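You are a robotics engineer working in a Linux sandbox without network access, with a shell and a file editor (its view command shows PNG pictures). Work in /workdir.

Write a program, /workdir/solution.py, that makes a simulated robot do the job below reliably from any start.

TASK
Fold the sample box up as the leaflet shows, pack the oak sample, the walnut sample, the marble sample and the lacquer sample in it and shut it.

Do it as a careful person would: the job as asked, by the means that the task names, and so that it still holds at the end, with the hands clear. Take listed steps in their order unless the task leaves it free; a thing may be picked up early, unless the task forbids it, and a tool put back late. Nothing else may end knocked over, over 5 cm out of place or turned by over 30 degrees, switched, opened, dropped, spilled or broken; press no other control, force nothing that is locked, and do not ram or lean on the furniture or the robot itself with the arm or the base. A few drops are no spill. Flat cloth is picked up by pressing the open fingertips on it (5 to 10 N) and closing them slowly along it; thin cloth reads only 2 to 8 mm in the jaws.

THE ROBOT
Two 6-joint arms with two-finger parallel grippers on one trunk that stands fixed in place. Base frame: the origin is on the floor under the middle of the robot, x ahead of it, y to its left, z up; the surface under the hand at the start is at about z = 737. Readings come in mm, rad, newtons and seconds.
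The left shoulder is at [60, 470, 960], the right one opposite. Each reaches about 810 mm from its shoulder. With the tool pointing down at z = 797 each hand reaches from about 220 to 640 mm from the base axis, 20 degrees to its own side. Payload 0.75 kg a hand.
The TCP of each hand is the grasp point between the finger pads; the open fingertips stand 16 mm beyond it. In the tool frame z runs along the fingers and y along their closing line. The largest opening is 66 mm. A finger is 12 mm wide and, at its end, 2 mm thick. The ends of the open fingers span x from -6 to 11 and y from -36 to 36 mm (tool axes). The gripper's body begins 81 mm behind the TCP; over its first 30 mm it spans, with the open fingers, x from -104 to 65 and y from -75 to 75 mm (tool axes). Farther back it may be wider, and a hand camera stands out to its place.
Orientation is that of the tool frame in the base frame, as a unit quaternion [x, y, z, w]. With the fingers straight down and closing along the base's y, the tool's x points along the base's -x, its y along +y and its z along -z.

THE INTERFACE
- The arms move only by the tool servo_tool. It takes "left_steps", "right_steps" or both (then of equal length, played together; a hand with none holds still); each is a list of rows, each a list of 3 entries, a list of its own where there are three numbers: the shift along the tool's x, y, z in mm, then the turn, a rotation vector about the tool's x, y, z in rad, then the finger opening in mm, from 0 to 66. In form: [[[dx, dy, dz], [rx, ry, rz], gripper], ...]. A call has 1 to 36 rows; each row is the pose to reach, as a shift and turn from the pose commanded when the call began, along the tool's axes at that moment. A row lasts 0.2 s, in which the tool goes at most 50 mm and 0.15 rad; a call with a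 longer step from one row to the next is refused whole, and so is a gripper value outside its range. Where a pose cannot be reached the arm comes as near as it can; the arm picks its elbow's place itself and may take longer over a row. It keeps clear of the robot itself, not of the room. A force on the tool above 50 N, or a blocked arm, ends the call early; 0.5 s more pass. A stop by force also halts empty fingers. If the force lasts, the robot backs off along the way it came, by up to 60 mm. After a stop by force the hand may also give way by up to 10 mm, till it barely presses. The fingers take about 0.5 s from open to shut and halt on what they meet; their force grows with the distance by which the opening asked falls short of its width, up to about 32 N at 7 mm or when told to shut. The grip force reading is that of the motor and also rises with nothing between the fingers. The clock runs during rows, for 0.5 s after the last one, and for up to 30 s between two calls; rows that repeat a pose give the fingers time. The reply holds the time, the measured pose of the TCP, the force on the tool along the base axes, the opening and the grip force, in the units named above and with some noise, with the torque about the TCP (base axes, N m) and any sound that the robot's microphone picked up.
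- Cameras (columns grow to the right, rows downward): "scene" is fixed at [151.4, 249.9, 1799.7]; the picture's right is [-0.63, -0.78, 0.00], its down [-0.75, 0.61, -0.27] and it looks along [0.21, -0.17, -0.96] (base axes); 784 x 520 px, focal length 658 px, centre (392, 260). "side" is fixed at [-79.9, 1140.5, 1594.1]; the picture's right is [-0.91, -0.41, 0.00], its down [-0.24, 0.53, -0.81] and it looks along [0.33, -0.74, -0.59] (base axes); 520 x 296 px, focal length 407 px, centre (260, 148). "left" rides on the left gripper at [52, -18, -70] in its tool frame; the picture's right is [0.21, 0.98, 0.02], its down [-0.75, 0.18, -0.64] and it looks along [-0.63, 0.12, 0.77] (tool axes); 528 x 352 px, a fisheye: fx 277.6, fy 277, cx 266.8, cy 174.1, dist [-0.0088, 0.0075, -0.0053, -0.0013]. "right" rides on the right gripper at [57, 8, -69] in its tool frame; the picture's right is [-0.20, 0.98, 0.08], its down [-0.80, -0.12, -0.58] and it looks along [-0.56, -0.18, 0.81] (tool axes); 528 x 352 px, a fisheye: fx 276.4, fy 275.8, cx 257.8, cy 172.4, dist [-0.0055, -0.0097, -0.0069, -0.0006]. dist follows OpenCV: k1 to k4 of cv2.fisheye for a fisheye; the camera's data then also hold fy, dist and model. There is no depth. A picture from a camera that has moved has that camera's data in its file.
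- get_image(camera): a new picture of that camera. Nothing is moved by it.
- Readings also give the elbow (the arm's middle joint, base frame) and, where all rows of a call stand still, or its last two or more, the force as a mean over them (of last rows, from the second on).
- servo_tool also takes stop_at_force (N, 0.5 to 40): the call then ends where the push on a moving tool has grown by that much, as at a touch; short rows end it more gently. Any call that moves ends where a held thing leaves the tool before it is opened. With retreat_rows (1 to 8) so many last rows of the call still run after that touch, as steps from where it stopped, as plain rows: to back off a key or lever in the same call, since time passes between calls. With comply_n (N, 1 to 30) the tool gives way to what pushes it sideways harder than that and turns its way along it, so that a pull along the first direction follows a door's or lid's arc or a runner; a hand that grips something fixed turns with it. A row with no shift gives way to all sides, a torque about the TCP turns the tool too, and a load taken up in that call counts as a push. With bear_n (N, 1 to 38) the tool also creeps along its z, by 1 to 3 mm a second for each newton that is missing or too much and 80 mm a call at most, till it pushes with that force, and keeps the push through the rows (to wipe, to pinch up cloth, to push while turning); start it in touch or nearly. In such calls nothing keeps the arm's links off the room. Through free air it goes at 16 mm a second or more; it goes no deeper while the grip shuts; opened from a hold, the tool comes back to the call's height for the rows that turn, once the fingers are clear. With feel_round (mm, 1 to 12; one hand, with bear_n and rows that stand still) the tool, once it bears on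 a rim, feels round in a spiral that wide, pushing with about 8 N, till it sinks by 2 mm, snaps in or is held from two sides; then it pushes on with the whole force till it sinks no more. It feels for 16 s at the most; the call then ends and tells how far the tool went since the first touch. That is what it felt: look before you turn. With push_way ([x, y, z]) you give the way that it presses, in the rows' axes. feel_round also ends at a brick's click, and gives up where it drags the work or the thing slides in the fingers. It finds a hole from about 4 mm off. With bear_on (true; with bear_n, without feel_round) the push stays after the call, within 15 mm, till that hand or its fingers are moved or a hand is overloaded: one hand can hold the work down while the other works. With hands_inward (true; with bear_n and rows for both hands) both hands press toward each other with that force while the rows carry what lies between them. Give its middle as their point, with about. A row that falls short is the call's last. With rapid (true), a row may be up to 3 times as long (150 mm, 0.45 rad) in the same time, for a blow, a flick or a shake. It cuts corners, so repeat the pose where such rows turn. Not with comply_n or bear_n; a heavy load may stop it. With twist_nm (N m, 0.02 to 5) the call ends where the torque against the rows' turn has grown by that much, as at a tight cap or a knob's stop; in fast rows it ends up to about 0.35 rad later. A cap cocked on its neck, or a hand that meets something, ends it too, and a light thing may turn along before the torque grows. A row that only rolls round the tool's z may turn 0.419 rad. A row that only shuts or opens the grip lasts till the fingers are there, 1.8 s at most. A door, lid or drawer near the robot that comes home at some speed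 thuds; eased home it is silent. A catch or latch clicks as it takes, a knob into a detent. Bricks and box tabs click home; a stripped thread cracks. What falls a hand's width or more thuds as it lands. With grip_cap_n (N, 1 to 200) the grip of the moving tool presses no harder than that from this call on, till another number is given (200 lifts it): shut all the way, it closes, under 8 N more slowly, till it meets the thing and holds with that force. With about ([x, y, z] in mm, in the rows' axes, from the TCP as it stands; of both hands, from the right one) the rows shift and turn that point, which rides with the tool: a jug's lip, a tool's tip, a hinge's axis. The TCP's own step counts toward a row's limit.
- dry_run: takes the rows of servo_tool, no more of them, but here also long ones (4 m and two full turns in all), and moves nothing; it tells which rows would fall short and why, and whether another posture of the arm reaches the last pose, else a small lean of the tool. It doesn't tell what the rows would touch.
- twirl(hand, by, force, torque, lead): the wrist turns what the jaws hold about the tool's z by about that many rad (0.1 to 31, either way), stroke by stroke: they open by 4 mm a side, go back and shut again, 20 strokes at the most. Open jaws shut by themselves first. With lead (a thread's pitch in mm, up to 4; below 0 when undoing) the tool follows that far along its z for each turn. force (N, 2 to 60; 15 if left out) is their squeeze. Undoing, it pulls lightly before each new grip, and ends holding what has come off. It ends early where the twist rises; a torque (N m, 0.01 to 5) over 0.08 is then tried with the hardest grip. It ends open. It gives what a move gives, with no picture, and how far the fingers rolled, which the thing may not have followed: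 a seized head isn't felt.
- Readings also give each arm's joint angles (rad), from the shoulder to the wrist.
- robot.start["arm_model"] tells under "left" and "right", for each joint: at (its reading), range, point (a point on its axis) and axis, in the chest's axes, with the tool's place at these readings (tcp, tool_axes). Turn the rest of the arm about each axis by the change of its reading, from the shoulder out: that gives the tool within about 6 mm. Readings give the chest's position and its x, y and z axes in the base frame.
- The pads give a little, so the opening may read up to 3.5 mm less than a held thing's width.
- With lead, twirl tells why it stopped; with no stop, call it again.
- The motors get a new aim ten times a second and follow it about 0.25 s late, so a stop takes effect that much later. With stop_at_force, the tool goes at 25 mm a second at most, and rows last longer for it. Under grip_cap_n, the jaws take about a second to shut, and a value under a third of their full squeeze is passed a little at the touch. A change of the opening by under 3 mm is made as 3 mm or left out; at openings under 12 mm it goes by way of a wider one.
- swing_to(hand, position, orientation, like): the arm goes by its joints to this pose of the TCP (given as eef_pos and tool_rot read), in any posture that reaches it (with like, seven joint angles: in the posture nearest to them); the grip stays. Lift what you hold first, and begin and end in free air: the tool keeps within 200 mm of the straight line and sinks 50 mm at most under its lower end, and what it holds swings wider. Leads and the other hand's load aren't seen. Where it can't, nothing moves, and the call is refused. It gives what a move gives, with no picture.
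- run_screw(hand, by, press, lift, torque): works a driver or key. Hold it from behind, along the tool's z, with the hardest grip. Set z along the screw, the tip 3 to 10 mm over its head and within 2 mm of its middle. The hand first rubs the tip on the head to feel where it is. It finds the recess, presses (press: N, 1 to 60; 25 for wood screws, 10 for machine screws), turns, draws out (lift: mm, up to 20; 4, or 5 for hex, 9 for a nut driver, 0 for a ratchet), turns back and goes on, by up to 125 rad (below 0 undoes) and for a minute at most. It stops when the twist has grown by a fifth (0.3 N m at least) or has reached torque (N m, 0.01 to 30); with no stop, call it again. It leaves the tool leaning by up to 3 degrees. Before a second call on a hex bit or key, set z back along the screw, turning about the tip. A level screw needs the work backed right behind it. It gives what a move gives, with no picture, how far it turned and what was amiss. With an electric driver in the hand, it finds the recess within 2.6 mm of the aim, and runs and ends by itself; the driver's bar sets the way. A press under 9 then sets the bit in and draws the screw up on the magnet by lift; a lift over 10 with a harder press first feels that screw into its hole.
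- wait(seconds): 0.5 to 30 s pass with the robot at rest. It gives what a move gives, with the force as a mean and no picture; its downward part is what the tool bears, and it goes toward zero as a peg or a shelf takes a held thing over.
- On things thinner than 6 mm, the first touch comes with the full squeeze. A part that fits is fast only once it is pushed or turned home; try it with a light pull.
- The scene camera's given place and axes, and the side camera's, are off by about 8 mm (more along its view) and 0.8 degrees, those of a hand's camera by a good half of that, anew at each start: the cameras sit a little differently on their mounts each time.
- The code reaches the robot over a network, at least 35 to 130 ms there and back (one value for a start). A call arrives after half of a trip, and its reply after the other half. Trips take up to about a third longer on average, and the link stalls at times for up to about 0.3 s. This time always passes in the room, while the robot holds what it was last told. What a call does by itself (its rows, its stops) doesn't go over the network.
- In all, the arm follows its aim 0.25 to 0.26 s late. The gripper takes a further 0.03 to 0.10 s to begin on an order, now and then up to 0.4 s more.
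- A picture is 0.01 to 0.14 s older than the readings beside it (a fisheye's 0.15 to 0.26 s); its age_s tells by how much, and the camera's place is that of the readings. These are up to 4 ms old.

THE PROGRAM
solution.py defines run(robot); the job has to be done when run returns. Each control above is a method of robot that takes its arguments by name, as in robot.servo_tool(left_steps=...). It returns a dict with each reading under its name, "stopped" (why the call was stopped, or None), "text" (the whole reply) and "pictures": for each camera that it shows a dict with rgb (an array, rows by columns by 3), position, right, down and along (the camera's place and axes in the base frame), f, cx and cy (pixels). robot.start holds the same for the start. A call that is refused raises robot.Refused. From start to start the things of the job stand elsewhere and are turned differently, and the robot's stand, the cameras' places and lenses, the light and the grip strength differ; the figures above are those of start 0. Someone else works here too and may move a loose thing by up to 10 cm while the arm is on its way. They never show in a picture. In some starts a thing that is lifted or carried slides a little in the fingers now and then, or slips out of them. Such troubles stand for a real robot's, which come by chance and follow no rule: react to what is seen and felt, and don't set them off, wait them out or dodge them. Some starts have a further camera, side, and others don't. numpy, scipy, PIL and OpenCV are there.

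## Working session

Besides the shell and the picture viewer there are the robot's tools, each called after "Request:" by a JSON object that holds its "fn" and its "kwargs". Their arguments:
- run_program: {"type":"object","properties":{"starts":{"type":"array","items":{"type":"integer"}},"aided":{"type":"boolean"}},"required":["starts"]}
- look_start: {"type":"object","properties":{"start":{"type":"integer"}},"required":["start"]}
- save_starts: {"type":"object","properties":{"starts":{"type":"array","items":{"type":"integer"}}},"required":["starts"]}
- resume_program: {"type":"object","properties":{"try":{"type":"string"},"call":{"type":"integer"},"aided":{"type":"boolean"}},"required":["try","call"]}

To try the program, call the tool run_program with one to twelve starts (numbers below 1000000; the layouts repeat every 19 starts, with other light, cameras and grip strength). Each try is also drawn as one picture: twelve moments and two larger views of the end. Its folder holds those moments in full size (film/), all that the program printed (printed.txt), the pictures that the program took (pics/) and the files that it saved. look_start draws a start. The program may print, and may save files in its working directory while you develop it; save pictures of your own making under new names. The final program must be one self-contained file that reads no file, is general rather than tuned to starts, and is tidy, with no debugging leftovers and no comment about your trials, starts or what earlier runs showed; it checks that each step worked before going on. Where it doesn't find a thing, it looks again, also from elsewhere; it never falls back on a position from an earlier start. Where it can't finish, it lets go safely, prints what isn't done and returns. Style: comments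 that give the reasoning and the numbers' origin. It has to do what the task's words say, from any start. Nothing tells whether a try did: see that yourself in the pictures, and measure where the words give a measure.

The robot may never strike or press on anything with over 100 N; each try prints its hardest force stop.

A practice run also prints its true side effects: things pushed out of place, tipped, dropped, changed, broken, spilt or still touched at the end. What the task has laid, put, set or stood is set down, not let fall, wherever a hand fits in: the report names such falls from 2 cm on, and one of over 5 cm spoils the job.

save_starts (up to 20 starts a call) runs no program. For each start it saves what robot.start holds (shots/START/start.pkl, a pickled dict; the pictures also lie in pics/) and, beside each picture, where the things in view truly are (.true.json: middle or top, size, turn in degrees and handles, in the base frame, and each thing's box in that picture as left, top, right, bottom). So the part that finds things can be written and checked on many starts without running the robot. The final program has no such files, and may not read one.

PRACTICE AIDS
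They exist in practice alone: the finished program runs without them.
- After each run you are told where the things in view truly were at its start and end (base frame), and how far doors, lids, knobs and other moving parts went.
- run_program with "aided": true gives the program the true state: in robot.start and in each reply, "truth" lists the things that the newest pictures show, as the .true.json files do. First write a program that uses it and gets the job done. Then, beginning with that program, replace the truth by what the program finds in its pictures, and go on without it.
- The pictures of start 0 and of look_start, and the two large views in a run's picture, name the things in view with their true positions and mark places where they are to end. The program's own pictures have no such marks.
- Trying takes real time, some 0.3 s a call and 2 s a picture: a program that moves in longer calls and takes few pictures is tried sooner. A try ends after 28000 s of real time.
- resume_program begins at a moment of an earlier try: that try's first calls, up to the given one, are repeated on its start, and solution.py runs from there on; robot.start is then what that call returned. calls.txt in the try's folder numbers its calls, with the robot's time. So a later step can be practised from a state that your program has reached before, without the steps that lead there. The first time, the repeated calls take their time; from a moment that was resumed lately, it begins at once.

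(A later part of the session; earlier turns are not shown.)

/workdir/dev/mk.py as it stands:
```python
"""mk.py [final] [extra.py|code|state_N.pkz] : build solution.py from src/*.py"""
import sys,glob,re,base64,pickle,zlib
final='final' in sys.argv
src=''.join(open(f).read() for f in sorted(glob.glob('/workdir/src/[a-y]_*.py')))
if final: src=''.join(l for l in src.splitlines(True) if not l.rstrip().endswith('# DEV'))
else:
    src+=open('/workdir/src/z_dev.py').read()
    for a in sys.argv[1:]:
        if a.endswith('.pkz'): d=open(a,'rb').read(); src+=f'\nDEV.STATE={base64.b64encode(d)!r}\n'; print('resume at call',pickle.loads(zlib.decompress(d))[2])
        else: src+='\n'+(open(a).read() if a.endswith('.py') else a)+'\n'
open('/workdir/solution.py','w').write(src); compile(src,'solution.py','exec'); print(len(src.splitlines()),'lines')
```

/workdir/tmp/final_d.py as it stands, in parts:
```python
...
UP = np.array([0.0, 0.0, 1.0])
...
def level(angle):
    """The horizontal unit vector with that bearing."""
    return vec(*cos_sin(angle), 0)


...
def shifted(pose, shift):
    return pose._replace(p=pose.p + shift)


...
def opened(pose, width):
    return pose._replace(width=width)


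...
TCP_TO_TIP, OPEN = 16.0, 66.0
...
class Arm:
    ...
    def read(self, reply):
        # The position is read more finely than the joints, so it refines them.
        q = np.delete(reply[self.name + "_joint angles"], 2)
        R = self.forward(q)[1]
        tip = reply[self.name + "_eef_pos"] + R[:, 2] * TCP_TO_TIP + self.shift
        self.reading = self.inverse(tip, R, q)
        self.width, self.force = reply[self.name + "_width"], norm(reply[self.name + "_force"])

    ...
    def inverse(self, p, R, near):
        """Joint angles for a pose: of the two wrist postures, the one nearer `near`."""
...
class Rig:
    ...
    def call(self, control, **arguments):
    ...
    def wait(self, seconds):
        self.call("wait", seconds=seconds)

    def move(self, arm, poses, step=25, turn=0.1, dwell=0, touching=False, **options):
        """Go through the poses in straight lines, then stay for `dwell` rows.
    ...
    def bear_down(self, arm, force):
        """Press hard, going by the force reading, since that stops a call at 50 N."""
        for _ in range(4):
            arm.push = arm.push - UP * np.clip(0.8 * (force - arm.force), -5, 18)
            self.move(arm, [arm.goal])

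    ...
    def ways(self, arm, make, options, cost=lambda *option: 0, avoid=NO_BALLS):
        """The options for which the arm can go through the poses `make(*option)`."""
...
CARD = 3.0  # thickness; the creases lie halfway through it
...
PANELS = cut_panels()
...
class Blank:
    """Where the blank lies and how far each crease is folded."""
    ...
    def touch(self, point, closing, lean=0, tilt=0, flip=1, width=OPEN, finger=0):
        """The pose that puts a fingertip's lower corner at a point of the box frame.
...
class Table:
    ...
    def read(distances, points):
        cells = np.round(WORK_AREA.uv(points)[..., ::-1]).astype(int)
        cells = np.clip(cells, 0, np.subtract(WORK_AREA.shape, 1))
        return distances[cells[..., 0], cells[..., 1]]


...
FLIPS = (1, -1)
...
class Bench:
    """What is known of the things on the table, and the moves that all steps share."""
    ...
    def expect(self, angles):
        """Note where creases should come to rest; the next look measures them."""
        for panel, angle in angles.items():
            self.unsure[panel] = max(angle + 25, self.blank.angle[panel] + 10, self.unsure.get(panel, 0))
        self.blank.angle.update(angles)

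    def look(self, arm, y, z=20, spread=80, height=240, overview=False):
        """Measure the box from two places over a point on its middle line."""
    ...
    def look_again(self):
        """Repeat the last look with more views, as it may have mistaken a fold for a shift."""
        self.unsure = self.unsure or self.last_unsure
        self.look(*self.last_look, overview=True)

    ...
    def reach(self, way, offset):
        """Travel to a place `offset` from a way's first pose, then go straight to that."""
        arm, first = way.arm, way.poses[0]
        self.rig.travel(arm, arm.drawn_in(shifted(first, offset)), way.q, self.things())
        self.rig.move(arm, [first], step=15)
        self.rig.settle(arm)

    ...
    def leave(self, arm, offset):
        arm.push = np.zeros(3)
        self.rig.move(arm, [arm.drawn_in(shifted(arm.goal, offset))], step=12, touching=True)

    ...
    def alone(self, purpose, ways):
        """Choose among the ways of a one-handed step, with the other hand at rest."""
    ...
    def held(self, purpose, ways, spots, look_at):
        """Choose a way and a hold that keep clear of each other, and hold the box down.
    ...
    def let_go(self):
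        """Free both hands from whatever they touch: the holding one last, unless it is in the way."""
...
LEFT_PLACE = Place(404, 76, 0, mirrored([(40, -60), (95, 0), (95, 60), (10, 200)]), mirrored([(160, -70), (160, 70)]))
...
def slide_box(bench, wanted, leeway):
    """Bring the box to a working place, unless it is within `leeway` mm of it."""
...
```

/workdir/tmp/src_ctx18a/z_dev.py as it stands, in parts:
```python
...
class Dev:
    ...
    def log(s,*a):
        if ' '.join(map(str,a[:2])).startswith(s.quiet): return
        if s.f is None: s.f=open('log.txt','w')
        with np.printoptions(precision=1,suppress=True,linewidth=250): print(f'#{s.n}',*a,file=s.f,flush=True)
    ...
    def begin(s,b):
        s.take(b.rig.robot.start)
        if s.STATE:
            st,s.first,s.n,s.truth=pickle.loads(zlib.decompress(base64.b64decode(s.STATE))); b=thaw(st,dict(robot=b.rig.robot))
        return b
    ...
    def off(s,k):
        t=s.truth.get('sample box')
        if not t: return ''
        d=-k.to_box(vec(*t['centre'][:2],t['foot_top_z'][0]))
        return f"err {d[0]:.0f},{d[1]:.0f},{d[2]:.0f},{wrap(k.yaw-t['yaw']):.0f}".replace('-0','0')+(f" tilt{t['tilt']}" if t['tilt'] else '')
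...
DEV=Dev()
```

```bash
cd /workdir && for s in 4005 4009; do echo "=== $s"; sed -n '/===== 2/,$p' runs/140_start$s/log.txt | cut -c1-170 | head -42; done; ls runs/140_start4005/*.pkz | tr '\n' ' '
```

```text
=== 4005
#182 ===== 2 fold the left side t=333
#182 plan lift the left side left (0, 0, -1) 17 17
#186   drop 7.6 lag 0,0,0 push 0,0,-21 w65.5 F22 err -9,2,1,0  [-79.3  -0.1   2.6] [-144.8    0.     3.7]
#188   tipped -1.7 G7 lag 1,0,0 push 0,0,-21 w50.4 F20 err -6,3,1,0  [-83.   -0.5   2.7] [-133.4   -0.1    1.1]
#189   tipped -3.7 G0 lag -1,0,0 push 0,0,-21 w48.1 F10 err -6,3,1,0  [-85.7   0.2   2.7] [-133.7    0.2   -0.1]
#190   tipped -2.7 G0 lag 2,0,0 push 4,0,-21 w48.4 F20 err -9,4,1,0  [-82.5  -0.6   2.7] [-130.8   -0.3    0.2]
#191   tipped -2.5 G9 lag 2,0,0 push 4,0,-21 w47.8 F18 err -9,4,1,0  [-82.6  -0.6   2.7] [-130.3   -0.3    0.2]
#192   tipped 2.0 G7 lag 2,0,-1 push 4,0,-21 w47.5 F19 err -11,4,1,0 LS=4 [-80.8  -0.9   2.7] [-128.3   -0.6    3.7]
#197   tipped 18.0 G0 lag 8,0,-2 push 8,0,-48 w38.9 F37 err -22,2,1,0 LS=0 [-71.4   0.4   2.9] [-108.8    0.7   13.6]
#202   tipped 38.0 G0 lag 10,-1,0 push 8,0,-33 w38.4 F31 err -33,3,1,0  [-59.4   0.2   3.2] [-90.6  -0.3  25.4]
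#209   look 0.98 [433.  71.] -4 err 0,-2,1,0 
#209 SETBACK the left side did not come up
#218   look 0.98 [432.  71.] -4 err -1,-2,1,0 
#218 goal [404.   76.  735.3] 0
#218 plan push the blank left (30, -1) 22 22
#227   pushed False [138.  97.] to [404.  80.] 1 lag 0,1,0 push 0,0,0 w65.5 F15 err 25,-5,1,-6  [ 37.5 105.5  11. ] [102.2 110.6   1.8]
#232   look 0.99 [406.  76.] 1 err -2,-2,1,-1 
#232 plan lift the left side left (0, 0, -1) 21 21
#237   drop 2.9 lag 0,1,-1 push 0,0,-21 w65.3 F23 err -1,-1,1,-1  [-80.1   0.5   1.9] [-145.4    0.6    3. ]
#239   tipped -1.6 G7 lag -2,1,-1 push 0,0,-21 w56.7 F22 err 0,-1,1,-1  [-82.9   0.9   1.9] [-139.6    1.4    0.4]
#240   tipped -3.6 G0 lag -2,1,0 push 0,0,-21 w54.3 F13 err -1,-1,1,-1  [-84.9   0.8   2.3] [-139.1    0.7   -0.7]
#241   tipped -2.6 G1 lag 0,1,-1 push 4,0,-21 w54.6 F21 err -2,0,1,-1  [-83.1   0.2   1.9] [-137.7    0.5   -0.7]
#242   tipped -2.4 G8 lag 1,1,-1 push 4,0,-21 w54.0 F19 err -3,0,1,-1  [-82.6   0.4   2.2] [-136.5    0.5   -0.4]
#243   tipped 2.0 G7 lag 2,0,-1 push 4,0,-21 w53.7 F20 err -6,1,1,0 LS=5 [-79.8  -0.5   2. ] [-133.5   -0.1    3.4]
#248   tipped 18.0 G0 lag 7,1,-3 push 8,0,-47 w39.3 F36 err -18,0,1,0 LS=0 [-74.7   0.1   2.6] [-112.5    0.4   13.5]
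#253   tipped 38.0 G0 lag 9,-1,0 push 8,0,-34 w38.2 F34 err -29,1,1,-1  [-63.5  -1.6   3.6] [-94.6  -1.6  25.8]
#260   look 0.97 [434.  74.] 1 err -1,-2,1,-1 
#260 SETBACK the left side did not come up
#269   look 0.99 [434.  75.] 1 err -1,-1,1,-1 
#269 goal [404.   76.  735.3] 0
#269 plan push the blank left (42, 1) 22 22
#279   pushed False [140.  34.] to [400.  75.] -1 lag 0,1,0 push 0,0,0 w66.0 F9 err 33,-2,1,2  [108.   25.4   6.7] [42.7 28.  15.4]
#284   look 0.98 [398.  75.] -1 err -1,-2,1,0 
#284 plan lift the left side left (0, 0, -1) 15 15
#288   drop 7.6 lag 0,0,-1 push 0,0,-21 w65.7 F22 err -5,4,1,0  [-79.7   0.1   2. ] [-145.4    0.2    3.3]
#290   tipped -1.7 G6 lag 0,-1,-1 push 0,0,-21 w54.3 F19 err -4,5,1,0  [-81.6  -1.1   2. ] [-135.9   -0.8    0.3]
#291   tipped -3.7 G0 lag -2,0,-1 push 0,0,-21 w52.4 F13 err -4,5,1,0  [-83.9  -1.1   2.1] [-136.2   -1.    -0.8]
#292   tipped -2.7 G0 lag 2,-1,-1 push 4,0,-21 w52.5 F21 err -7,6,1,0  [-80.6  -1.9   2.2] [-133.    -1.5   -0.4]
#293   tipped -2.5 G7 lag 2,0,-1 push 4,0,-21 w51.6 F20 err -8,6,1,0  [-80.6  -1.8   2.2] [-132.1   -1.4   -0.4]
#294   tipped 18.0 G0 lag 5,0,-2 push 4,0,-21 w41.3 F20 err -9,7,1,0  [-79.6  -2.4   2.9] [-119.1   -2.    15.1]
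#295   tipped 38.0 G0 lag 4,-2,1 push 4,0,-21 w39.9 F26 err -13,8,1,0  [-74.8  -4.2   3.7] [-106.7   -4.1   27.7]
#302   look 0.98 [410.  66.] -2 err -1,-2,1,0 
=== 4009
#190 ===== 2 fold the left side t=360
#190 plan lift the left side left (0, 0, -1) 23 23
#194   drop 7.8 lag -1,3,-1 push 0,0,-21 w64.7 F28 err 5,1,-1,0  [-81.4   3.1   2.2] [-146.1    2.2    3.7]
#196   tipped -1.7 G7 lag -1,3,-1 push 0,0,-21 w56.2 F23 err 5,1,-1,0  [-81.8   2.6   2. ] [-138.     2.6    0.4]
#197   tipped -3.7 G4 lag -3,2,-1 push 0,0,-21 w54.9 F12 err 5,1,-1,0  [-83.5   2.    2. ] [-138.3    1.7   -1.4]
#198   tipped -2.7 G4 lag -2,2,-1 push 4,0,-21 w54.6 F28 err 4,1,-1,0  [-82.8   1.4   1.9] [-137.3    1.1   -0.6]
#199   tipped -2.5 G7 lag -2,1,-1 push 4,0,-21 w54.3 F27 err 4,1,-1,0  [-82.7   1.2   1.9] [-136.9    1.    -0.4]
#200   tipped 2.0 G8 lag 0,2,-1 push 4,0,-21 w53.6 F25 err 3,2,-1,0 LS=6 [-81.6   0.1   2.2] [-135.2   -0.2    4.4]
#205   tipped 18.0 G0 lag 1,1,-2 push 8,0,-38 w40.8 F37 err -1,3,-1,0 LS=0 [-83.2  -2.    2.6] [-122.2   -1.8   14.8]
#210   tipped 38.0 G0 lag 4,0,0 push 8,0,-22 w40.3 F33 err -1,4,-1,0  [-75.5  -5.2   3.2] [-107.7   -5.6   27.4]
#217   look 0.99 [415.  69.] 3 err 6,0,0,0 
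#217 SETBACK the left side did not come up
#226   look 0.96 [414.  70.] 3 err 5,1,0,0 LS=0(est -4)
#226 plan lift the left side left (-30, 0, -1) 28 28
#233   drop 7.7 lag -2,4,-1 push 0,0,-21 w64.5 F28 err 5,1,0,0  [-82.5  33.9   2.2] [-147.    33.1    3.6]
#235   tipped -1.7 G7 lag -1,4,-1 push 0,0,-21 w54.6 F23 err 5,1,0,0  [-82.7  33.7   1.8] [-137.3   33.7    0.3]
#236   tipped -3.7 G5 lag -4,3,-1 push 0,0,-21 w53.8 F12 err 5,1,0,0  [-83.9  33.3   1.9] [-137.6   33.1   -1.3]
#237   tipped -2.7 G5 lag -2,3,-1 push 4,0,-21 w53.6 F27 err 4,2,0,0  [-82.9  33.    1.7] [-136.4   32.8   -0.5]
#238   tipped -2.5 G7 lag -2,2,-1 push 4,0,-21 w53.6 F26 err 3,2,0,0  [-82.6  32.5   1.9] [-136.2   32.3   -0.2]
#239   tipped 2.0 G8 lag -1,2,-1 push 4,0,-21 w52.8 F27 err 1,3,0,0 LS=6 [-80.9  31.2   1.9] [-133.7   31.     4. ]
#244   tipped 18.0 G0 lag 4,2,-3 push 8,0,-38 w37.7 F34 err -3,4,0,0 LS=0 [-79.   29.5   2.8] [-115.1   29.5   13.8]
#249   tipped 38.0 G0 lag 3,0,0 push 8,0,-32 w35.6 F39 err -4,5,0,0  [-72.5  26.1   3.4] [-101.    25.9   24.7]
#256   look 0.98 [425.  66.] 3 err 6,1,0,0 
#256 SETBACK the left side did not come up
#265   look 0.99 [425.  65.] 3 err 6,0,-1,0 LS=0(est -4)
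#265 plan lift the left side left (-30, 0, -1) 27 27
#272   drop 7.6 lag -1,3,-1 push 0,0,-21 w65.3 F27 err 6,0,-1,0  [-80.5  33.6   2.1] [-145.7   33.2    3.4]
#274   tipped -1.7 G8 lag 0,3,-1 push 0,0,-21 w56.7 F23 err 6,1,-1,0  [-81.1  33.3   2.2] [-137.8   33.2    0.9]
#275   tipped -3.7 G2 lag -3,2,-1 push 0,0,-21 w54.6 F11 err 5,1,-1,0  [-83.6  32.3   2.1] [-138.1   32.4   -1. ]
#276   tipped -2.7 G1 lag -2,2,-1 push 4,0,-21 w54.3 F28 err 5,1,-1,0  [-82.7  31.7   2.2] [-137.    31.7   -0.5]
#277   tipped -2.5 G7 lag -1,2,-1 push 4,0,-21 w54.1 F26 err 5,1,-1,0  [-82.5  31.5   2.2] [-136.6   31.4   -0.3]
#278   tipped 18.0 G0 lag 5,2,-2 push 4,0,-21 w40.3 F21 err 3,2,-1,0  [-82.   30.4   2.8] [-120.5   30.3   14.8]
#279   tipped 38.0 G0 lag 2,1,0 push 4,0,-21 w37.7 F32 err 3,2,-1,0  [-79.2  28.2   3.5] [-109.2   27.9   26.4]
#286   look 0.93 [430.  63.] 3 err 7,0,-1,0 
#286 SETBACK the left side did not come up
#295   look 0.99 [428.  63.] 3 err 5,0,-1,0 
#298   sample oak [ 561.5 -218.5] moved 2 0.96 err [5.5 0.5] 0
#300   sample walnut [ 600. -300.] moved 0 0.97 err [3. 0.] 1
#302   sample marble [ 600. -127.] moved 3 0.96 err [ 3. -1.] 2
#304   sample lacquer [ 491.5 -271.5] moved 2 0.97 err [5.5 0.5] 2
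#304 goal [404.   76.  736.3] 0
#304 plan push the blank right (-30, -1) 19 19
runs/140_start4005/look_0141.pkz runs/140_start4005/look_0155.pkz runs/140_start4005/look_0209.pkz runs/140_start4005/look_0218.pkz runs/140_start4005/look_0232.pkz runs/140_start4005/look_0260.pkz runs/140_start4005/look_0269.pkz runs/140_start4005/look_0284.pkz runs/140_start4005/look_0302.pkz runs/140_start4005/look_0311.pkz runs/140_start4005/look_0336.pkz runs/140_start4005/look_0366.pkz runs/140_start4005/sightings.pkz runs/140_start4005/state_0.pkz runs/140_start4005/state_1.pkz runs/140_start4005/state_2.pkz # Notes (dev)
```

```bash
cd /workdir && cat > dev/x18.py <<'EOF'
def truebox(b):
    b.rig.call('get_image',camera='scene') if 'sample box' not in DEV.fresh else 0
    t=DEV.truth['sample box']; return Blank([*t['centre'][:2],b.blank.place[2]],t['yaw'])
def xpry(bench,P,L,G,t0,top=14,step=2,spare=6,panel='left side',length=48,along=0,dw=3):
    blank,rig=bench.blank,bench.rig; arm=rig.left
    _, outward, crease, _ = PANELS[panel]
    def at(z, tilt, width, along, lean, flip):
        point = level(outward) * (crease + length + spare - OPEN) + level(outward + 90) * along
        return blank.touch(point + UP * z, outward, lean, tilt, flip, width, -1)
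    def make(*option): return [at(*pose, *option) for pose in ((18, -7, OPEN), *[(2, tilt, 54) for tilt in (2, 15, 28, 42)])]
    def tip(finger): return arm.pose.p + finger * way.option[2] * arm.pose.R[:, 1] * arm.width / 2
    def feel(z, tilt, finger):
        rig.move(arm, [at(z, tilt, OPEN, *way.option)], turn=0.05, dwell=1); return tip(finger)[2]
    way = bench.alone(f"press the {panel}", rig.ways(arm, make, product((along,), range(-30, 31, 5), FLIPS), lambda along, lean, flip: 0.6 * abs(lean)))
    bench.reach(way, UP * 60); bench.expect({panel: 0})
    for _ in range(3):
        arm.push = -21 * UP
        drop = -feel(8, -7, 1) + feel(CARD, 1, -1)
        if drop > 0.9: break
        bench.leave(arm, UP * 10); spare += 3; rig.move(arm, [at(18, -7, OPEN, *way.option)])
    def jaws(tilt, width=41):
        pose = at(CARD, tilt, min(arm.width, 59) - max(tilt, 0) / 14, *way.option)
        return opened(shifted(pose, (tip(-1) - inner) * [1, 1, 0]), width)
    out=[]
    def note(tag):
        a=DEV.fresh.get(panel,{}).get('now',np.nan)
        out.append(f"{tag}:{a:.1f}/z{tip(1)[2]-tip(-1)[2]+3:.1f} G{DEV.force.get('left_grip',0):.0f} w{arm.width:.1f} F{arm.force:.0f}"); return a
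    def squeeze(pose, turn=0.03, dwell=0, grip=9): rig.move(arm, [pose], turn=turn, dwell=dwell, grip_cap_n=grip)
    tilt = -np.degrees(((drop if drop < 4.5 else CARD) - 1) / OPEN)
    rig.move(arm, [at(CARD, tilt, OPEN, *way.option)], turn=0.03)
    inner, outer, away = tip(-1), tip(1), level(outward + blank.yaw)
    squeeze(jaws(tilt), dwell=5)
    if (outer - tip(1)) @ away < 2: squeeze(jaws(tilt + 0.9), dwell=3)
    lowest, low, shut = jaws(tilt - 2, arm.width - 1), jaws(tilt - 1, arm.width - 1), jaws(tilt - 0.8)
    squeeze(lowest, dwell=1)
    arm.heading = np.sign(arm.inverse(*jaws(15)[:2], arm.goal_q) - arm.goal_q)
    arm.push = -21 * UP - min(L,4) * away
    squeeze(low, dwell=1); squeeze(shut, dwell=4); note('shut')
    squeeze(jaws(t0)); note('t0')
    arm.push = arm.push - (L-min(L,4)) * away
    rig.bear_down(arm,P); note('bear')
    squeeze(jaws(t0),grip=G,dwell=dw); note('grip')
    for t in np.arange(t0+step,top+.1,step):
        squeeze(jaws(t),0.02,grip=G)
        if note(f'{t:.0f}')<1: break
    DEV.log(f'P{P} L{L} G{G} t0={t0} drop{drop:.1f}',DEV.off(blank),'\n     ',' | '.join(out))
    arm.push, held = -10 * UP, arm.pose
    rig.move(arm, [opened(shifted(held, UP + way.option[2] * held.R[:, 1] * more / 2), held.width + more) for more in (0, 0, 4, 8, 12)], dwell=1, grip_cap_n=200)
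    bench.leave(arm, UP * 55 + away * 8)
    bench.look(arm, 0)
def run(robot):
    b=DEV.begin(Bench(robot))
    for a in EXP:
        try:
            slide_box(b,LEFT_PLACE,40); xpry(b,*a)
        except Setback as e: DEV.log('SETBACK',e); b.let_go(); b.look_again()
EOF
python3 dev/mk.py runs/140_start4009/state_2.pkz dev/x18.py "EXP=[(34,8,16,2),(34,8,16,-1),(34,4,12,-1),(40,8,22,-1),(22,4,9,-1),(40,12,30,-1)]"
```

```text
resume at call 190
2806 lines
```

Request:
{"fn": "resume_program", "kwargs": {"try": "140_start4009", "call": 190, "aided": true}}

```text
start 4009: the program ran to its end; ended at 577 s after 125 calls; force stops 0; side effects: none; picture: runs/141_start4009/film.png
truly, at the start (base frame, mm): sample box middle [489.0, 228.0, 738.0], turned 12.0 degrees; oak sample middle [308.0, -141.0, 746.0], turned -9.0 degrees; sample box inside top [489.0, 229.0, 740.0], turned 12.0 degrees; walnut sample middle [508.0, -53.0, 746.0], turned 55.0 degrees; marble sample middle [348.0, -17.0, 746.0], turned -122.0 degrees; lacquer sample middle [447.0, -187.0, 746.0], turned -153.0 degrees; sample box left side middle [376.0, 203.0, 738.0], turned to 0.0 degrees (shut 90.0, open 0.0); sample box left front ear middle [400.0, 93.0, 738.0], turned to -0.0 degrees (shut 90.0, open 0.0); sample box left back ear middle [353.0, 311.0, 738.0], turned to 0.0 degrees (shut 90.0, open 0.0); sample box front wall middle [512.0, 119.0, 738.0], turned to -0.0 degrees (shut 90.0, open 0.0); sample box back wall middle [466.0, 336.0, 738.0], turned to -0.0 degrees (shut 90.0, open 0.0); sample box wall top middle [518.0, 93.0, 738.0], turned to -0.0 degrees (shut 90.0, open 0.0); sample box inner wall middle [523.0, 66.0, 738.0], turned to 0.0 degrees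 (shut 90.0, open 0.0); sample box left lid wing middle [340.0, 420.0, 738.0], turned to 0.0 degrees (shut 90.0, open 0.0); sample box right side middle [602.0, 252.0, 738.0], turned to 0.0 degrees (shut 90.0, open 0.0); sample box lid middle [443.0, 439.0, 738.0], turned to 0.0 degrees (shut 90.0, open 0.0)
truly, at the end (base frame, mm): sample box middle [428.0, 64.0, 738.0], turned 4.0 degrees; oak sample middle [556.0, -219.0, 746.0], turned -64.0 degrees; sample box inside top [427.0, 66.0, 740.0], turned 4.0 degrees; walnut sample middle [597.0, -300.0, 746.0], turned 107.0 degrees; marble sample middle [597.0, -126.0, 746.0], turned -58.0 degrees; lacquer sample middle [486.0, -272.0, 746.0], turned -66.0 degrees; sample box back wall middle [419.0, 174.0, 738.0], turned to -0.0 degrees (shut 90.0, open 0.0); sample box left back ear middle [304.0, 165.0, 739.0], turned to 0.0 degrees (shut 90.0, open 0.0); sample box left side middle [312.0, 55.0, 739.0], turned to 1.6 degrees (shut 90.0, open 0.0); sample box lid middle [411.0, 280.0, 738.0], turned to -0.0 degrees (shut 90.0, open 0.0); sample box right back ear middle [534.0, 182.0, 738.0], turned to 0.1 degrees (shut 90.0, open 0.0); sample box right side middle [543.0, 72.0, 738.0], turned to 0.0 degrees (shut 90.0, open 0.0); sample box left lid wing middle [306.0, 275.0, 738.0], turned to 0.0 degrees (shut 90.0, open 0.0); sample box front wall middle [436.0, -47.0, 738.0], turned to 0.1 degrees (shut 90.0, open 0.0); sample box left front ear middle [321.0, -57.0, 739.0], turned to 0.0 degrees (shut 90.0, open 0.0); sample box right lid wing middle [516.0, 291.0, 738.0], turned to 0.0 degrees (shut 90.0, open 0.0)
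truly, parts that move: sample box left side turns from 90 (shut) to 0 (open) degrees: 0 at the start, 0 to 16.8 on the way, 1.6 at the end; sample box left front ear turns from 90 (shut) to 0 (open) degrees: -0 at the start, -0 to -0 on the way, 0 at the end; sample box left back ear turns from 90 (shut) to 0 (open) degrees: 0 at the start, 0 to 0 on the way, 0 at the end; sample box front wall turns from 90 (shut) to 0 (open) degrees: -0 at the start, -0 to 0.1 on the way, 0.1 at the end; sample box back wall turns from 90 (shut) to 0 (open) degrees: -0 at the start, -0 to -0 on the way, -0 at the end; sample box wall top turns from 90 (shut) to 0 (open) degrees: -0 at the start, -0 to 0.1 on the way, 0 at the end; sample box inner wall turns from 90 (shut) to 0 (open) degrees: 0 at the start, 0 to 0 on the way, -0 at the end; sample box left lid wing turns from 90 (shut) to 0 (open) degrees: 0 at the start, 0 to 0 on the way, 0 at the end
```

```bash
cd /workdir && grep -v "look\|plan\|goal\|sample" $(ls -d runs/141_*)/log.txt | cut -c1-520
```

```text
#206 P34 L8 G16 t0=2 drop7.3 err -1,3,-1,-1 
      shut:1.0/z0.8 G7 w54.3 F26 | t0:5.4/z5.2 G7 w53.0 F26 | bear:5.3/z5.1 G7 w52.8 F31 | grip:5.2/z5.1 G14 w52.5 F36 | 4:0.8/z5.5 G0 w39.5 F31
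#231 P34 L8 G16 t0=-1 drop7.3 err -7,2,0,-1 
      shut:0.9/z0.5 G7 w54.9 F28 | t0:2.9/z2.1 G8 w54.6 F29 | bear:2.7/z2.0 G7 w54.6 F31 | grip:2.9/z2.2 G15 w54.3 F36 | 1:4.5/z3.9 G15 w52.5 F35 | 3:5.7/z5.5 G15 w51.0 F37 | 5:0.5/z6.3 G0 w41.6 F31
#260 P34 L4 G12 t0=-1 drop7.8 err 2,2,0,0 
      shut:0.6/z0.9 G7 w53.0 F25 | t0:2.2/z2.4 G8 w52.5 F26 | bear:2.0/z2.3 G7 w52.8 F33 | grip:2.0/z2.3 G12 w52.5 F35 | 1:3.8/z3.8 G13 w52.5 F37 | 3:6.1/z5.6 G12 w52.5 F37 | 5:8.3/z7.4 G12 w52.3 F37 | 7:10.3/z9.0 G11 w52.3 F40 | 9:12.4/z10.7 G11 w52.0 F40 | 11:14.8/z12.7 G11 w52.0 F41 | 13:16.8/z14.1 G10 w51.7 F40
#291 P40 L8 G22 t0=-1 drop3.1 err 2,2,-1,0 
      shut:1.0/z0.7 G8 w54.3 F25 | t0:2.4/z2.1 G8 w54.3 F25 | bear:2.5/z2.2 G7 w54.3 F36 | grip:2.6/z2.3 G19 w49.4 F41 | 1:4.4/z3.7 G15 w47.6 F41 | 3:6.4/z5.3 G15 w47.6 F40 | 5:8.4/z6.9 G15 w47.3 F42 | 7:10.1/z8.3 G14 w47.3 F43 | 9:12.2/z10.1 G14 w47.3 F42 | 11:14.0/z11.4 G14 w47.1 F45 | 13:16.0/z13.2 G14 w47.1 F45
#297 SETBACK the blank does not get to its place
#306 SETBACK the blank does not get to its place
```

```bash
cd /workdir && python3 - <<'EOF'
import glob,re,collections
tot=collections.Counter()
for d in sorted(glob.glob('runs/1[123][0-9]_*')):
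    try: L=open(d+'/log.txt').read()
    except: continue
    if int(d[5:8])<118: continue
    c=collections.Counter(re.findall(r'SETBACK the (.*) did not come up',L))
    for p in ('left side','right side','inner wall','flap','lid'):
        if 'lift the '+p in L: tot[p,min(c[p],4)]+=1
    if c and max(c.values())>=2: print(d[5:],dict(c),end='; ')
print(); print(sorted(tot.items()))
EOF
grep -n "pry(" src/*.py
python3 dev/mk.py runs/140_start4005/state_2.pkz dev/x18.py "EXP=[(38,4,12,-1,14,3),(38,0,12,-1,14,3),(38,2,9,-1,14,3),(38,0,16,-1,14,3),(38,2,7,-1,14,3)]"
```

```text
118_start23 {'left side': 1, 'right side': 2}; 118_start28 {'left side': 3, 'right side': 2}; 118_start29 {'left side': 9}; 125_start58 {'left side': 2, 'right side': 1}; 
[(('inner wall', 0), 52), (('inner wall', 1), 3), (('left side', 0), 30), (('left side', 1), 25), (('left side', 2), 1), (('left side', 3), 1), (('left side', 4), 1), (('right side', 0), 44), (('right side', 1), 9), (('right side', 2), 2)]
src/e_fold.py:23:def pry(bench, arm, panel, length, places, height):
src/e_fold.py:115:    pry(bench, arm, side, 48, (0, 30, -30, 60, -60), 16)
src/e_fold.py:229:    pry(bench, arm, "inner wall", 46.5, (0,), 12)
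resume at call 182
2806 lines
```

Request:
{"fn": "resume_program", "kwargs": {"try": "140_start4005", "call": 182, "aided": true}}

```text
start 4005: the program ran to its end; ended at 531 s after 128 calls; force stops 0; side effects: none; picture: runs/142_start4005/film.png
truly, at the start (base frame, mm): sample box middle [472.0, 234.0, 736.0], turned 2.0 degrees; oak sample middle [567.0, -74.0, 744.0], turned 161.0 degrees; sample box inside top [472.0, 236.0, 737.0], turned 2.0 degrees; walnut sample middle [350.0, -78.0, 744.0], turned -57.0 degrees; marble sample middle [543.0, -199.0, 744.0], turned 155.0 degrees; lacquer sample middle [465.0, -111.0, 744.0], turned -110.0 degrees; sample box left front ear middle [362.0, 117.0, 736.0], turned to -0.0 degrees (shut 90.0, open 0.0); sample box left side middle [357.0, 229.0, 736.0], turned to 0.0 degrees (shut 90.0, open 0.0); sample box front wall middle [477.0, 123.0, 736.0], turned to -0.0 degrees (shut 90.0, open 0.0); sample box wall top middle [478.0, 96.0, 736.0], turned to -0.0 degrees (shut 90.0, open 0.0); sample box inner wall middle [479.0, 69.0, 736.0], turned to 0.0 degrees (shut 90.0, open 0.0); sample box left back ear middle [352.0, 339.0, 736.0], turned to 0.0 degrees (shut 90.0, open 0.0); sample box right front ear middle [592.0, 126.0, 736.0], turned to -0.0 degrees (shut 90.0, open 0.0); sample box back wall middle [468.0, 345.0, 736.0], turned to -0.0 degrees (shut 90.0, open 0.0); sample box right side middle [588.0, 239.0, 736.0], turned to 0.0 degrees (shut 90.0, open 0.0); sample box right back ear middle [583.0, 349.0, 736.0], turned to 0.0 degrees (shut 90.0, open 0.0)
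truly, at the end (base frame, mm): sample box middle [422.0, 57.0, 736.0], turned -6.0 degrees; oak sample middle [593.0, -308.0, 744.0], turned 106.0 degrees; sample box inside top [422.0, 59.0, 738.0], turned -6.0 degrees; walnut sample middle [263.0, -260.0, 744.0], turned -45.0 degrees; marble sample middle [551.0, -218.0, 744.0], turned 116.0 degrees; lacquer sample middle [494.0, -298.0, 744.0], turned -67.0 degrees; sample box back wall middle [433.0, 167.0, 736.0], turned to -0.0 degrees (shut 90.0, open 0.0); sample box right back ear middle [548.0, 155.0, 736.0], turned to 0.0 degrees (shut 90.0, open 0.0); sample box right side middle [537.0, 45.0, 736.0], turned to 0.0 degrees (shut 90.0, open 0.0); sample box lid middle [444.0, 272.0, 736.0], turned to 0.0 degrees (shut 90.0, open 0.0); sample box right lid wing middle [549.0, 265.0, 736.0], turned to 0.0 degrees (shut 90.0, open 0.0); sample box left back ear middle [318.0, 178.0, 736.0], turned to 0.1 degrees (shut 90.0, open 0.0); sample box left side middle [307.0, 69.0, 736.0], turned to 0.1 degrees (shut 90.0, open 0.0); sample box front wall middle [411.0, -53.0, 736.0], turned to 0.0 degrees (shut 90.0, open 0.0); sample box right front ear middle [526.0, -66.0, 736.0], turned to 0.0 degrees (shut 90.0, open 0.0); sample box left lid wing middle [339.0, 286.0, 736.0], turned to 0.0 degrees (shut 90.0, open 0.0)
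truly, parts that move: sample box left front ear turns from 90 (shut) to 0 (open) degrees: -0 at the start, -0 to -0 on the way, 0 at the end; sample box left side turns from 90 (shut) to 0 (open) degrees: 0 at the start, 0 to 12.6 on the way, 0.1 at the end; sample box front wall turns from 90 (shut) to 0 (open) degrees: -0 at the start, -0 to -0 on the way, 0 at the end; sample box wall top turns from 90 (shut) to 0 (open) degrees: -0 at the start, -0 to -0 on the way, 0 at the end; sample box inner wall turns from 90 (shut) to 0 (open) degrees: 0 at the start, 0 to 0 on the way, -0 at the end; sample box left back ear turns from 90 (shut) to 0 (open) degrees: 0 at the start, 0 to 0.1 on the way, 0.1 at the end; sample box right front ear turns from 90 (shut) to 0 (open) degrees: -0 at the start, -0 to -0 on the way, 0 at the end; sample box back wall turns from 90 (shut) to 0 (open) degrees: -0 at the start, -0 to -0 on the way, -0 at the end
```

```bash
cd /workdir && grep -v "look\|plan\|goal\|sample" $(ls -d runs/142_*)/log.txt | cut -c1-520
```

```text
#202 P38 L4 G12 t0=-1 drop7.3 err -20,5,1,0 
      shut:0.2/z0.6 G8 w49.4 F21 | t0:1.5/z1.9 G7 w47.8 F20 | bear:1.4/z1.9 G8 w47.8 F37 | grip:1.7/z2.2 G10 w47.7 F37 | 2:4.4/z4.4 G10 w47.6 F38 | 5:7.2/z6.7 G10 w47.5 F39 | 8:9.7/z8.9 G10 w47.5 F40 | 11:12.6/z11.2 G9 w47.3 F39 | 14:0.0/z11.7 G0 w39.3 F38
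#227 P38 L0 G12 t0=-1 drop2.6 err -1,3,1,0 
      shut:0.3/z1.2 G7 w53.2 F23 | t0:1.3/z2.0 G7 w53.0 F21 | bear:1.2/z2.1 G7 w53.0 F36 | grip:1.2/z2.1 G10 w53.0 F36 | 2:4.0/z4.4 G10 w52.9 F37 | 5:7.2/z7.0 G10 w52.6 F38 | 8:10.5/z9.9 G10 w52.5 F40 | 11:0.0/z10.1 G0 w40.3 F37
#253 P38 L2 G9 t0=-1 drop2.4 err -4,3,1,0 
      shut:0.3/z0.9 G7 w54.0 F20 | t0:1.5/z1.9 G8 w53.8 F21 | bear:1.4/z2.0 G7 w53.8 F38 | grip:1.3/z1.9 G7 w53.8 F39 | 2:4.2/z4.3 G7 w53.7 F36 | 5:7.4/z6.9 G7 w53.6 F39 | 8:10.6/z9.8 G6 w53.4 F40 | 11:0.1/z10.0 G0 w40.6 F34
#280 P38 L0 G16 t0=-1 drop2.3 err 0,2,1,0 
      shut:0.1/z1.4 G7 w53.4 F20 | t0:1.1/z2.3 G7 w53.3 F21 | bear:0.9/z2.2 G7 w53.3 F34 | grip:1.0/z2.3 G13 w51.4 F37 | 2:3.9/z4.6 G16 w46.1 F39 | 5:6.4/z6.6 G15 w45.9 F37 | 8:9.1/z9.0 G16 w46.0 F40 | 11:11.8/z11.1 G15 w45.9 F40 | 14:2.9/z12.6 G0 w42.2 F35
#304 P38 L2 G7 t0=-1 drop2.3 err -3,1,1,0 
      shut:0.0/z1.0 G6 w51.4 F20 | t0:1.2/z2.1 G6 w51.2 F20 | bear:1.2/z2.2 G6 w51.2 F39 | grip:1.0/z2.0 G6 w51.2 F39 | 2:4.0/z4.6 G6 w51.2 F38 | 5:6.7/z6.8 G5 w51.1 F40 | 8:0.1/z8.2 G0 w41.3 F38
```

```bash
cd /workdir && python3 - <<'EOF'
s=open('dev/x18.py').read()
s=s.replace("def xpry(bench,P,L,G,t0,top=14,step=2,spare=6,panel='left side',length=48,along=0,dw=3):","def xpry(bench,P,L,sched,seat=0,yaw=0,spare=6,panel='left side',length=48,along=0,t0=-1):")
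s=s.replace("return blank.touch(point + UP * z, outward, lean,","return blank.touch(point + UP * z + level(outward)*(OPEN*(1-np.cos(np.radians(yaw)))+6*np.sin(np.radians(abs(yaw)))), outward+yaw, lean,")
s=s.replace("    lowest, low, shut =","""    if seat:
        arm.push=-9*UP; rig.move(arm,[jaws(tilt,seat)],dwell=3,grip_cap_n=12); rig.move(arm,[jaws(tilt,seat)]); note('seat'); arm.push=-21*UP
    lowest, low, shut =""")
i=s.index("    squeeze(jaws(t0),grip=G"); j=s.index("    arm.push, held")
s=s[:i]+"""    for t,G,*w in sched:
        squeeze(jaws(t,35),0.015,grip=G)
        if w: rig.wait(w[0]); squeeze(jaws(t,35),grip=G)
        if note(f'{t:.0f}')<1 and t>0: break
    DEV.log(f'P{P} L{L} seat{seat} yaw{yaw} drop{drop:.1f}',DEV.off(blank),'\\n     ',' | '.join(out))
"""+s[j:]
s=s.replace("    bench.look(arm, 0)\n","    bench.look(arm, 0); DEV.log('rest',DEV.truth[panel]['now'])\n").replace("slide_box(b,LEFT_PLACE,40)","slide_box(b,LEFT_PLACE,29)")
open('dev/x18b.py','w').write(s)
EOF
python3 dev/mk.py runs/140_start4005/state_2.pkz dev/x18b.py "S=[(-1,11),(2,11),(5,11),(7,11),(9,11),(11,11),(13,11)]
EXP=[(38,2,S,0,15),(38,2,S,0,-25),(38,2,[(-1,11),(2,13),(5,15),(8,18),(11,20),(14,22),(14,18,1),(14,15,1),(14,12,1),(14,9,1)],46),(38,2,[(-1,11),(2,11),(6,11,20)])]"
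```

```text
resume at call 182
2809 lines
```

Request:
{"fn": "resume_program", "kwargs": {"try": "140_start4005", "call": 182, "aided": true}}

```text
start 4005: the program ran to its end; ended at 519 s after 112 calls; force stops 0; side effects: none; picture: runs/143_start4005/film.png
truly, at the start (base frame, mm): sample box middle [472.0, 234.0, 736.0], turned 2.0 degrees; oak sample middle [567.0, -74.0, 744.0], turned 161.0 degrees; sample box inside top [472.0, 236.0, 737.0], turned 2.0 degrees; walnut sample middle [350.0, -78.0, 744.0], turned -57.0 degrees; marble sample middle [543.0, -199.0, 744.0], turned 155.0 degrees; lacquer sample middle [465.0, -111.0, 744.0], turned -110.0 degrees; sample box left front ear middle [362.0, 117.0, 736.0], turned to -0.0 degrees (shut 90.0, open 0.0); sample box left side middle [357.0, 229.0, 736.0], turned to 0.0 degrees (shut 90.0, open 0.0); sample box front wall middle [477.0, 123.0, 736.0], turned to -0.0 degrees (shut 90.0, open 0.0); sample box wall top middle [478.0, 96.0, 736.0], turned to -0.0 degrees (shut 90.0, open 0.0); sample box inner wall middle [479.0, 69.0, 736.0], turned to 0.0 degrees (shut 90.0, open 0.0); sample box left back ear middle [352.0, 339.0, 736.0], turned to 0.0 degrees (shut 90.0, open 0.0); sample box right front ear middle [592.0, 126.0, 736.0], turned to -0.0 degrees (shut 90.0, open 0.0); sample box back wall middle [468.0, 345.0, 736.0], turned to -0.0 degrees (shut 90.0, open 0.0); sample box right side middle [588.0, 239.0, 736.0], turned to 0.0 degrees (shut 90.0, open 0.0); sample box right back ear middle [583.0, 349.0, 736.0], turned to 0.0 degrees (shut 90.0, open 0.0)
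truly, at the end (base frame, mm): sample box middle [429.0, 61.0, 736.0], turned -4.0 degrees; oak sample middle [593.0, -308.0, 744.0], turned 106.0 degrees; sample box inside top [429.0, 63.0, 738.0], turned -4.0 degrees; walnut sample middle [263.0, -260.0, 744.0], turned -45.0 degrees; marble sample middle [551.0, -218.0, 744.0], turned 116.0 degrees; lacquer sample middle [494.0, -298.0, 744.0], turned -67.0 degrees; sample box back wall middle [437.0, 171.0, 736.0], turned to -0.0 degrees (shut 90.0, open 0.0); sample box right back ear middle [553.0, 162.0, 736.0], turned to 0.0 degrees (shut 90.0, open 0.0); sample box right side middle [545.0, 52.0, 736.0], turned to 0.0 degrees (shut 90.0, open 0.0); sample box lid middle [445.0, 277.0, 736.0], turned to 0.0 degrees (shut 90.0, open 0.0); sample box right lid wing middle [551.0, 272.0, 736.0], turned to 0.0 degrees (shut 90.0, open 0.0); sample box left back ear middle [322.0, 179.0, 738.0], turned to 0.1 degrees (shut 90.0, open 0.0); sample box left side middle [314.0, 70.0, 738.0], turned to 4.3 degrees (shut 90.0, open 0.0); sample box front wall middle [421.0, -50.0, 736.0], turned to 0.0 degrees (shut 90.0, open 0.0); sample box right front ear middle [536.0, -60.0, 736.0], turned to 0.0 degrees (shut 90.0, open 0.0); sample box left lid wing middle [340.0, 288.0, 736.0], turned to 0.0 degrees (shut 90.0, open 0.0)
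truly, parts that move: sample box left front ear turns from 90 (shut) to 0 (open) degrees: -0 at the start, -0 to -0 on the way, 0 at the end; sample box left side turns from 90 (shut) to 0 (open) degrees: 0 at the start, 0 to 15.6 on the way, 4.3 at the end; sample box front wall turns from 90 (shut) to 0 (open) degrees: -0 at the start, -0 to -0 on the way, 0 at the end; sample box wall top turns from 90 (shut) to 0 (open) degrees: -0 at the start, -0 to -0 on the way, 0 at the end; sample box inner wall turns from 90 (shut) to 0 (open) degrees: 0 at the start, 0 to 0 on the way, -0 at the end; sample box left back ear turns from 90 (shut) to 0 (open) degrees: 0 at the start, 0 to 0.1 on the way, 0.1 at the end; sample box right front ear turns from 90 (shut) to 0 (open) degrees: -0 at the start, -0 to -0 on the way, 0 at the end; sample box back wall turns from 90 (shut) to 0 (open) degrees: -0 at the start, -0 to -0 on the way, -0 at the end
```

```bash
cd /workdir && grep -v "look\|plan\|goal\|sample" $(ls -d runs/143_*)/log.txt | cut -c1-520
```

```text
#200 P38 L2 seat0 yaw15 drop8.0 err -5,0,1,-1 
      shut:0.2/z0.7 G9 w49.8 F22 | t0:1.9/z2.2 G8 w49.7 F21 | bear:1.9/z2.2 G8 w49.7 F37 | -1:1.8/z2.2 G10 w49.5 F36 | 2:3.9/z4.4 G9 w49.1 F38 | 5:0.3/z6.1 G1 w38.7 F34
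#206 rest 0.2
#223 P38 L2 seat0 yaw-25 drop7.4 err -6,4,1,2 
      shut:0.0/z0.8 G6 w49.4 F19 | t0:1.0/z2.0 G5 w49.1 F20 | bear:0.1/z2.0 G6 w48.2 F34 | -1:0.1/z2.0 G9 w48.2 F37 | 2:-0.0/z3.7 G1 w35.9 F35
#229 rest -0.0
#263 P38 L2 seat46 yaw0 drop2.9 err -13,7,1,0 
      seat:0.5/z1.6 G8 w50.4 F17 | shut:-0.0/z1.1 G7 w46.5 F20 | t0:1.1/z2.0 G6 w46.4 F21 | bear:1.2/z2.3 G6 w46.4 F37 | -1:1.2/z2.3 G10 w46.3 F36 | 2:3.8/z4.4 G13 w46.1 F34 | 5:6.6/z6.7 G13 w46.1 F35 | 8:9.6/z9.1 G16 w46.0 F38 | 11:12.6/z11.5 G19 w45.8 F39 | 14:15.3/z13.7 G20 w45.8 F38 | 14:15.5/z13.7 G19 w45.8 F39 | 14:15.6/z13.7 G17 w45.8 F38 | 14:15.5/z13.8 G14 w45.8 F39 | 14:15.4/z13.9 G10 w45.8 F39
#269 rest 2.5
#288 P38 L2 seat0 yaw0 drop2.6 err -6,4,1,0 
      shut:2.1/z0.7 G7 w52.9 F20 | t0:3.5/z1.9 G6 w52.8 F19 | bear:3.3/z1.9 G6 w52.8 F36 | -1:3.2/z1.8 G10 w52.6 F37 | 2:6.2/z4.3 G9 w52.6 F37 | 6:10.8/z8.0 G10 w52.0 F41
#294 rest 4.3
```

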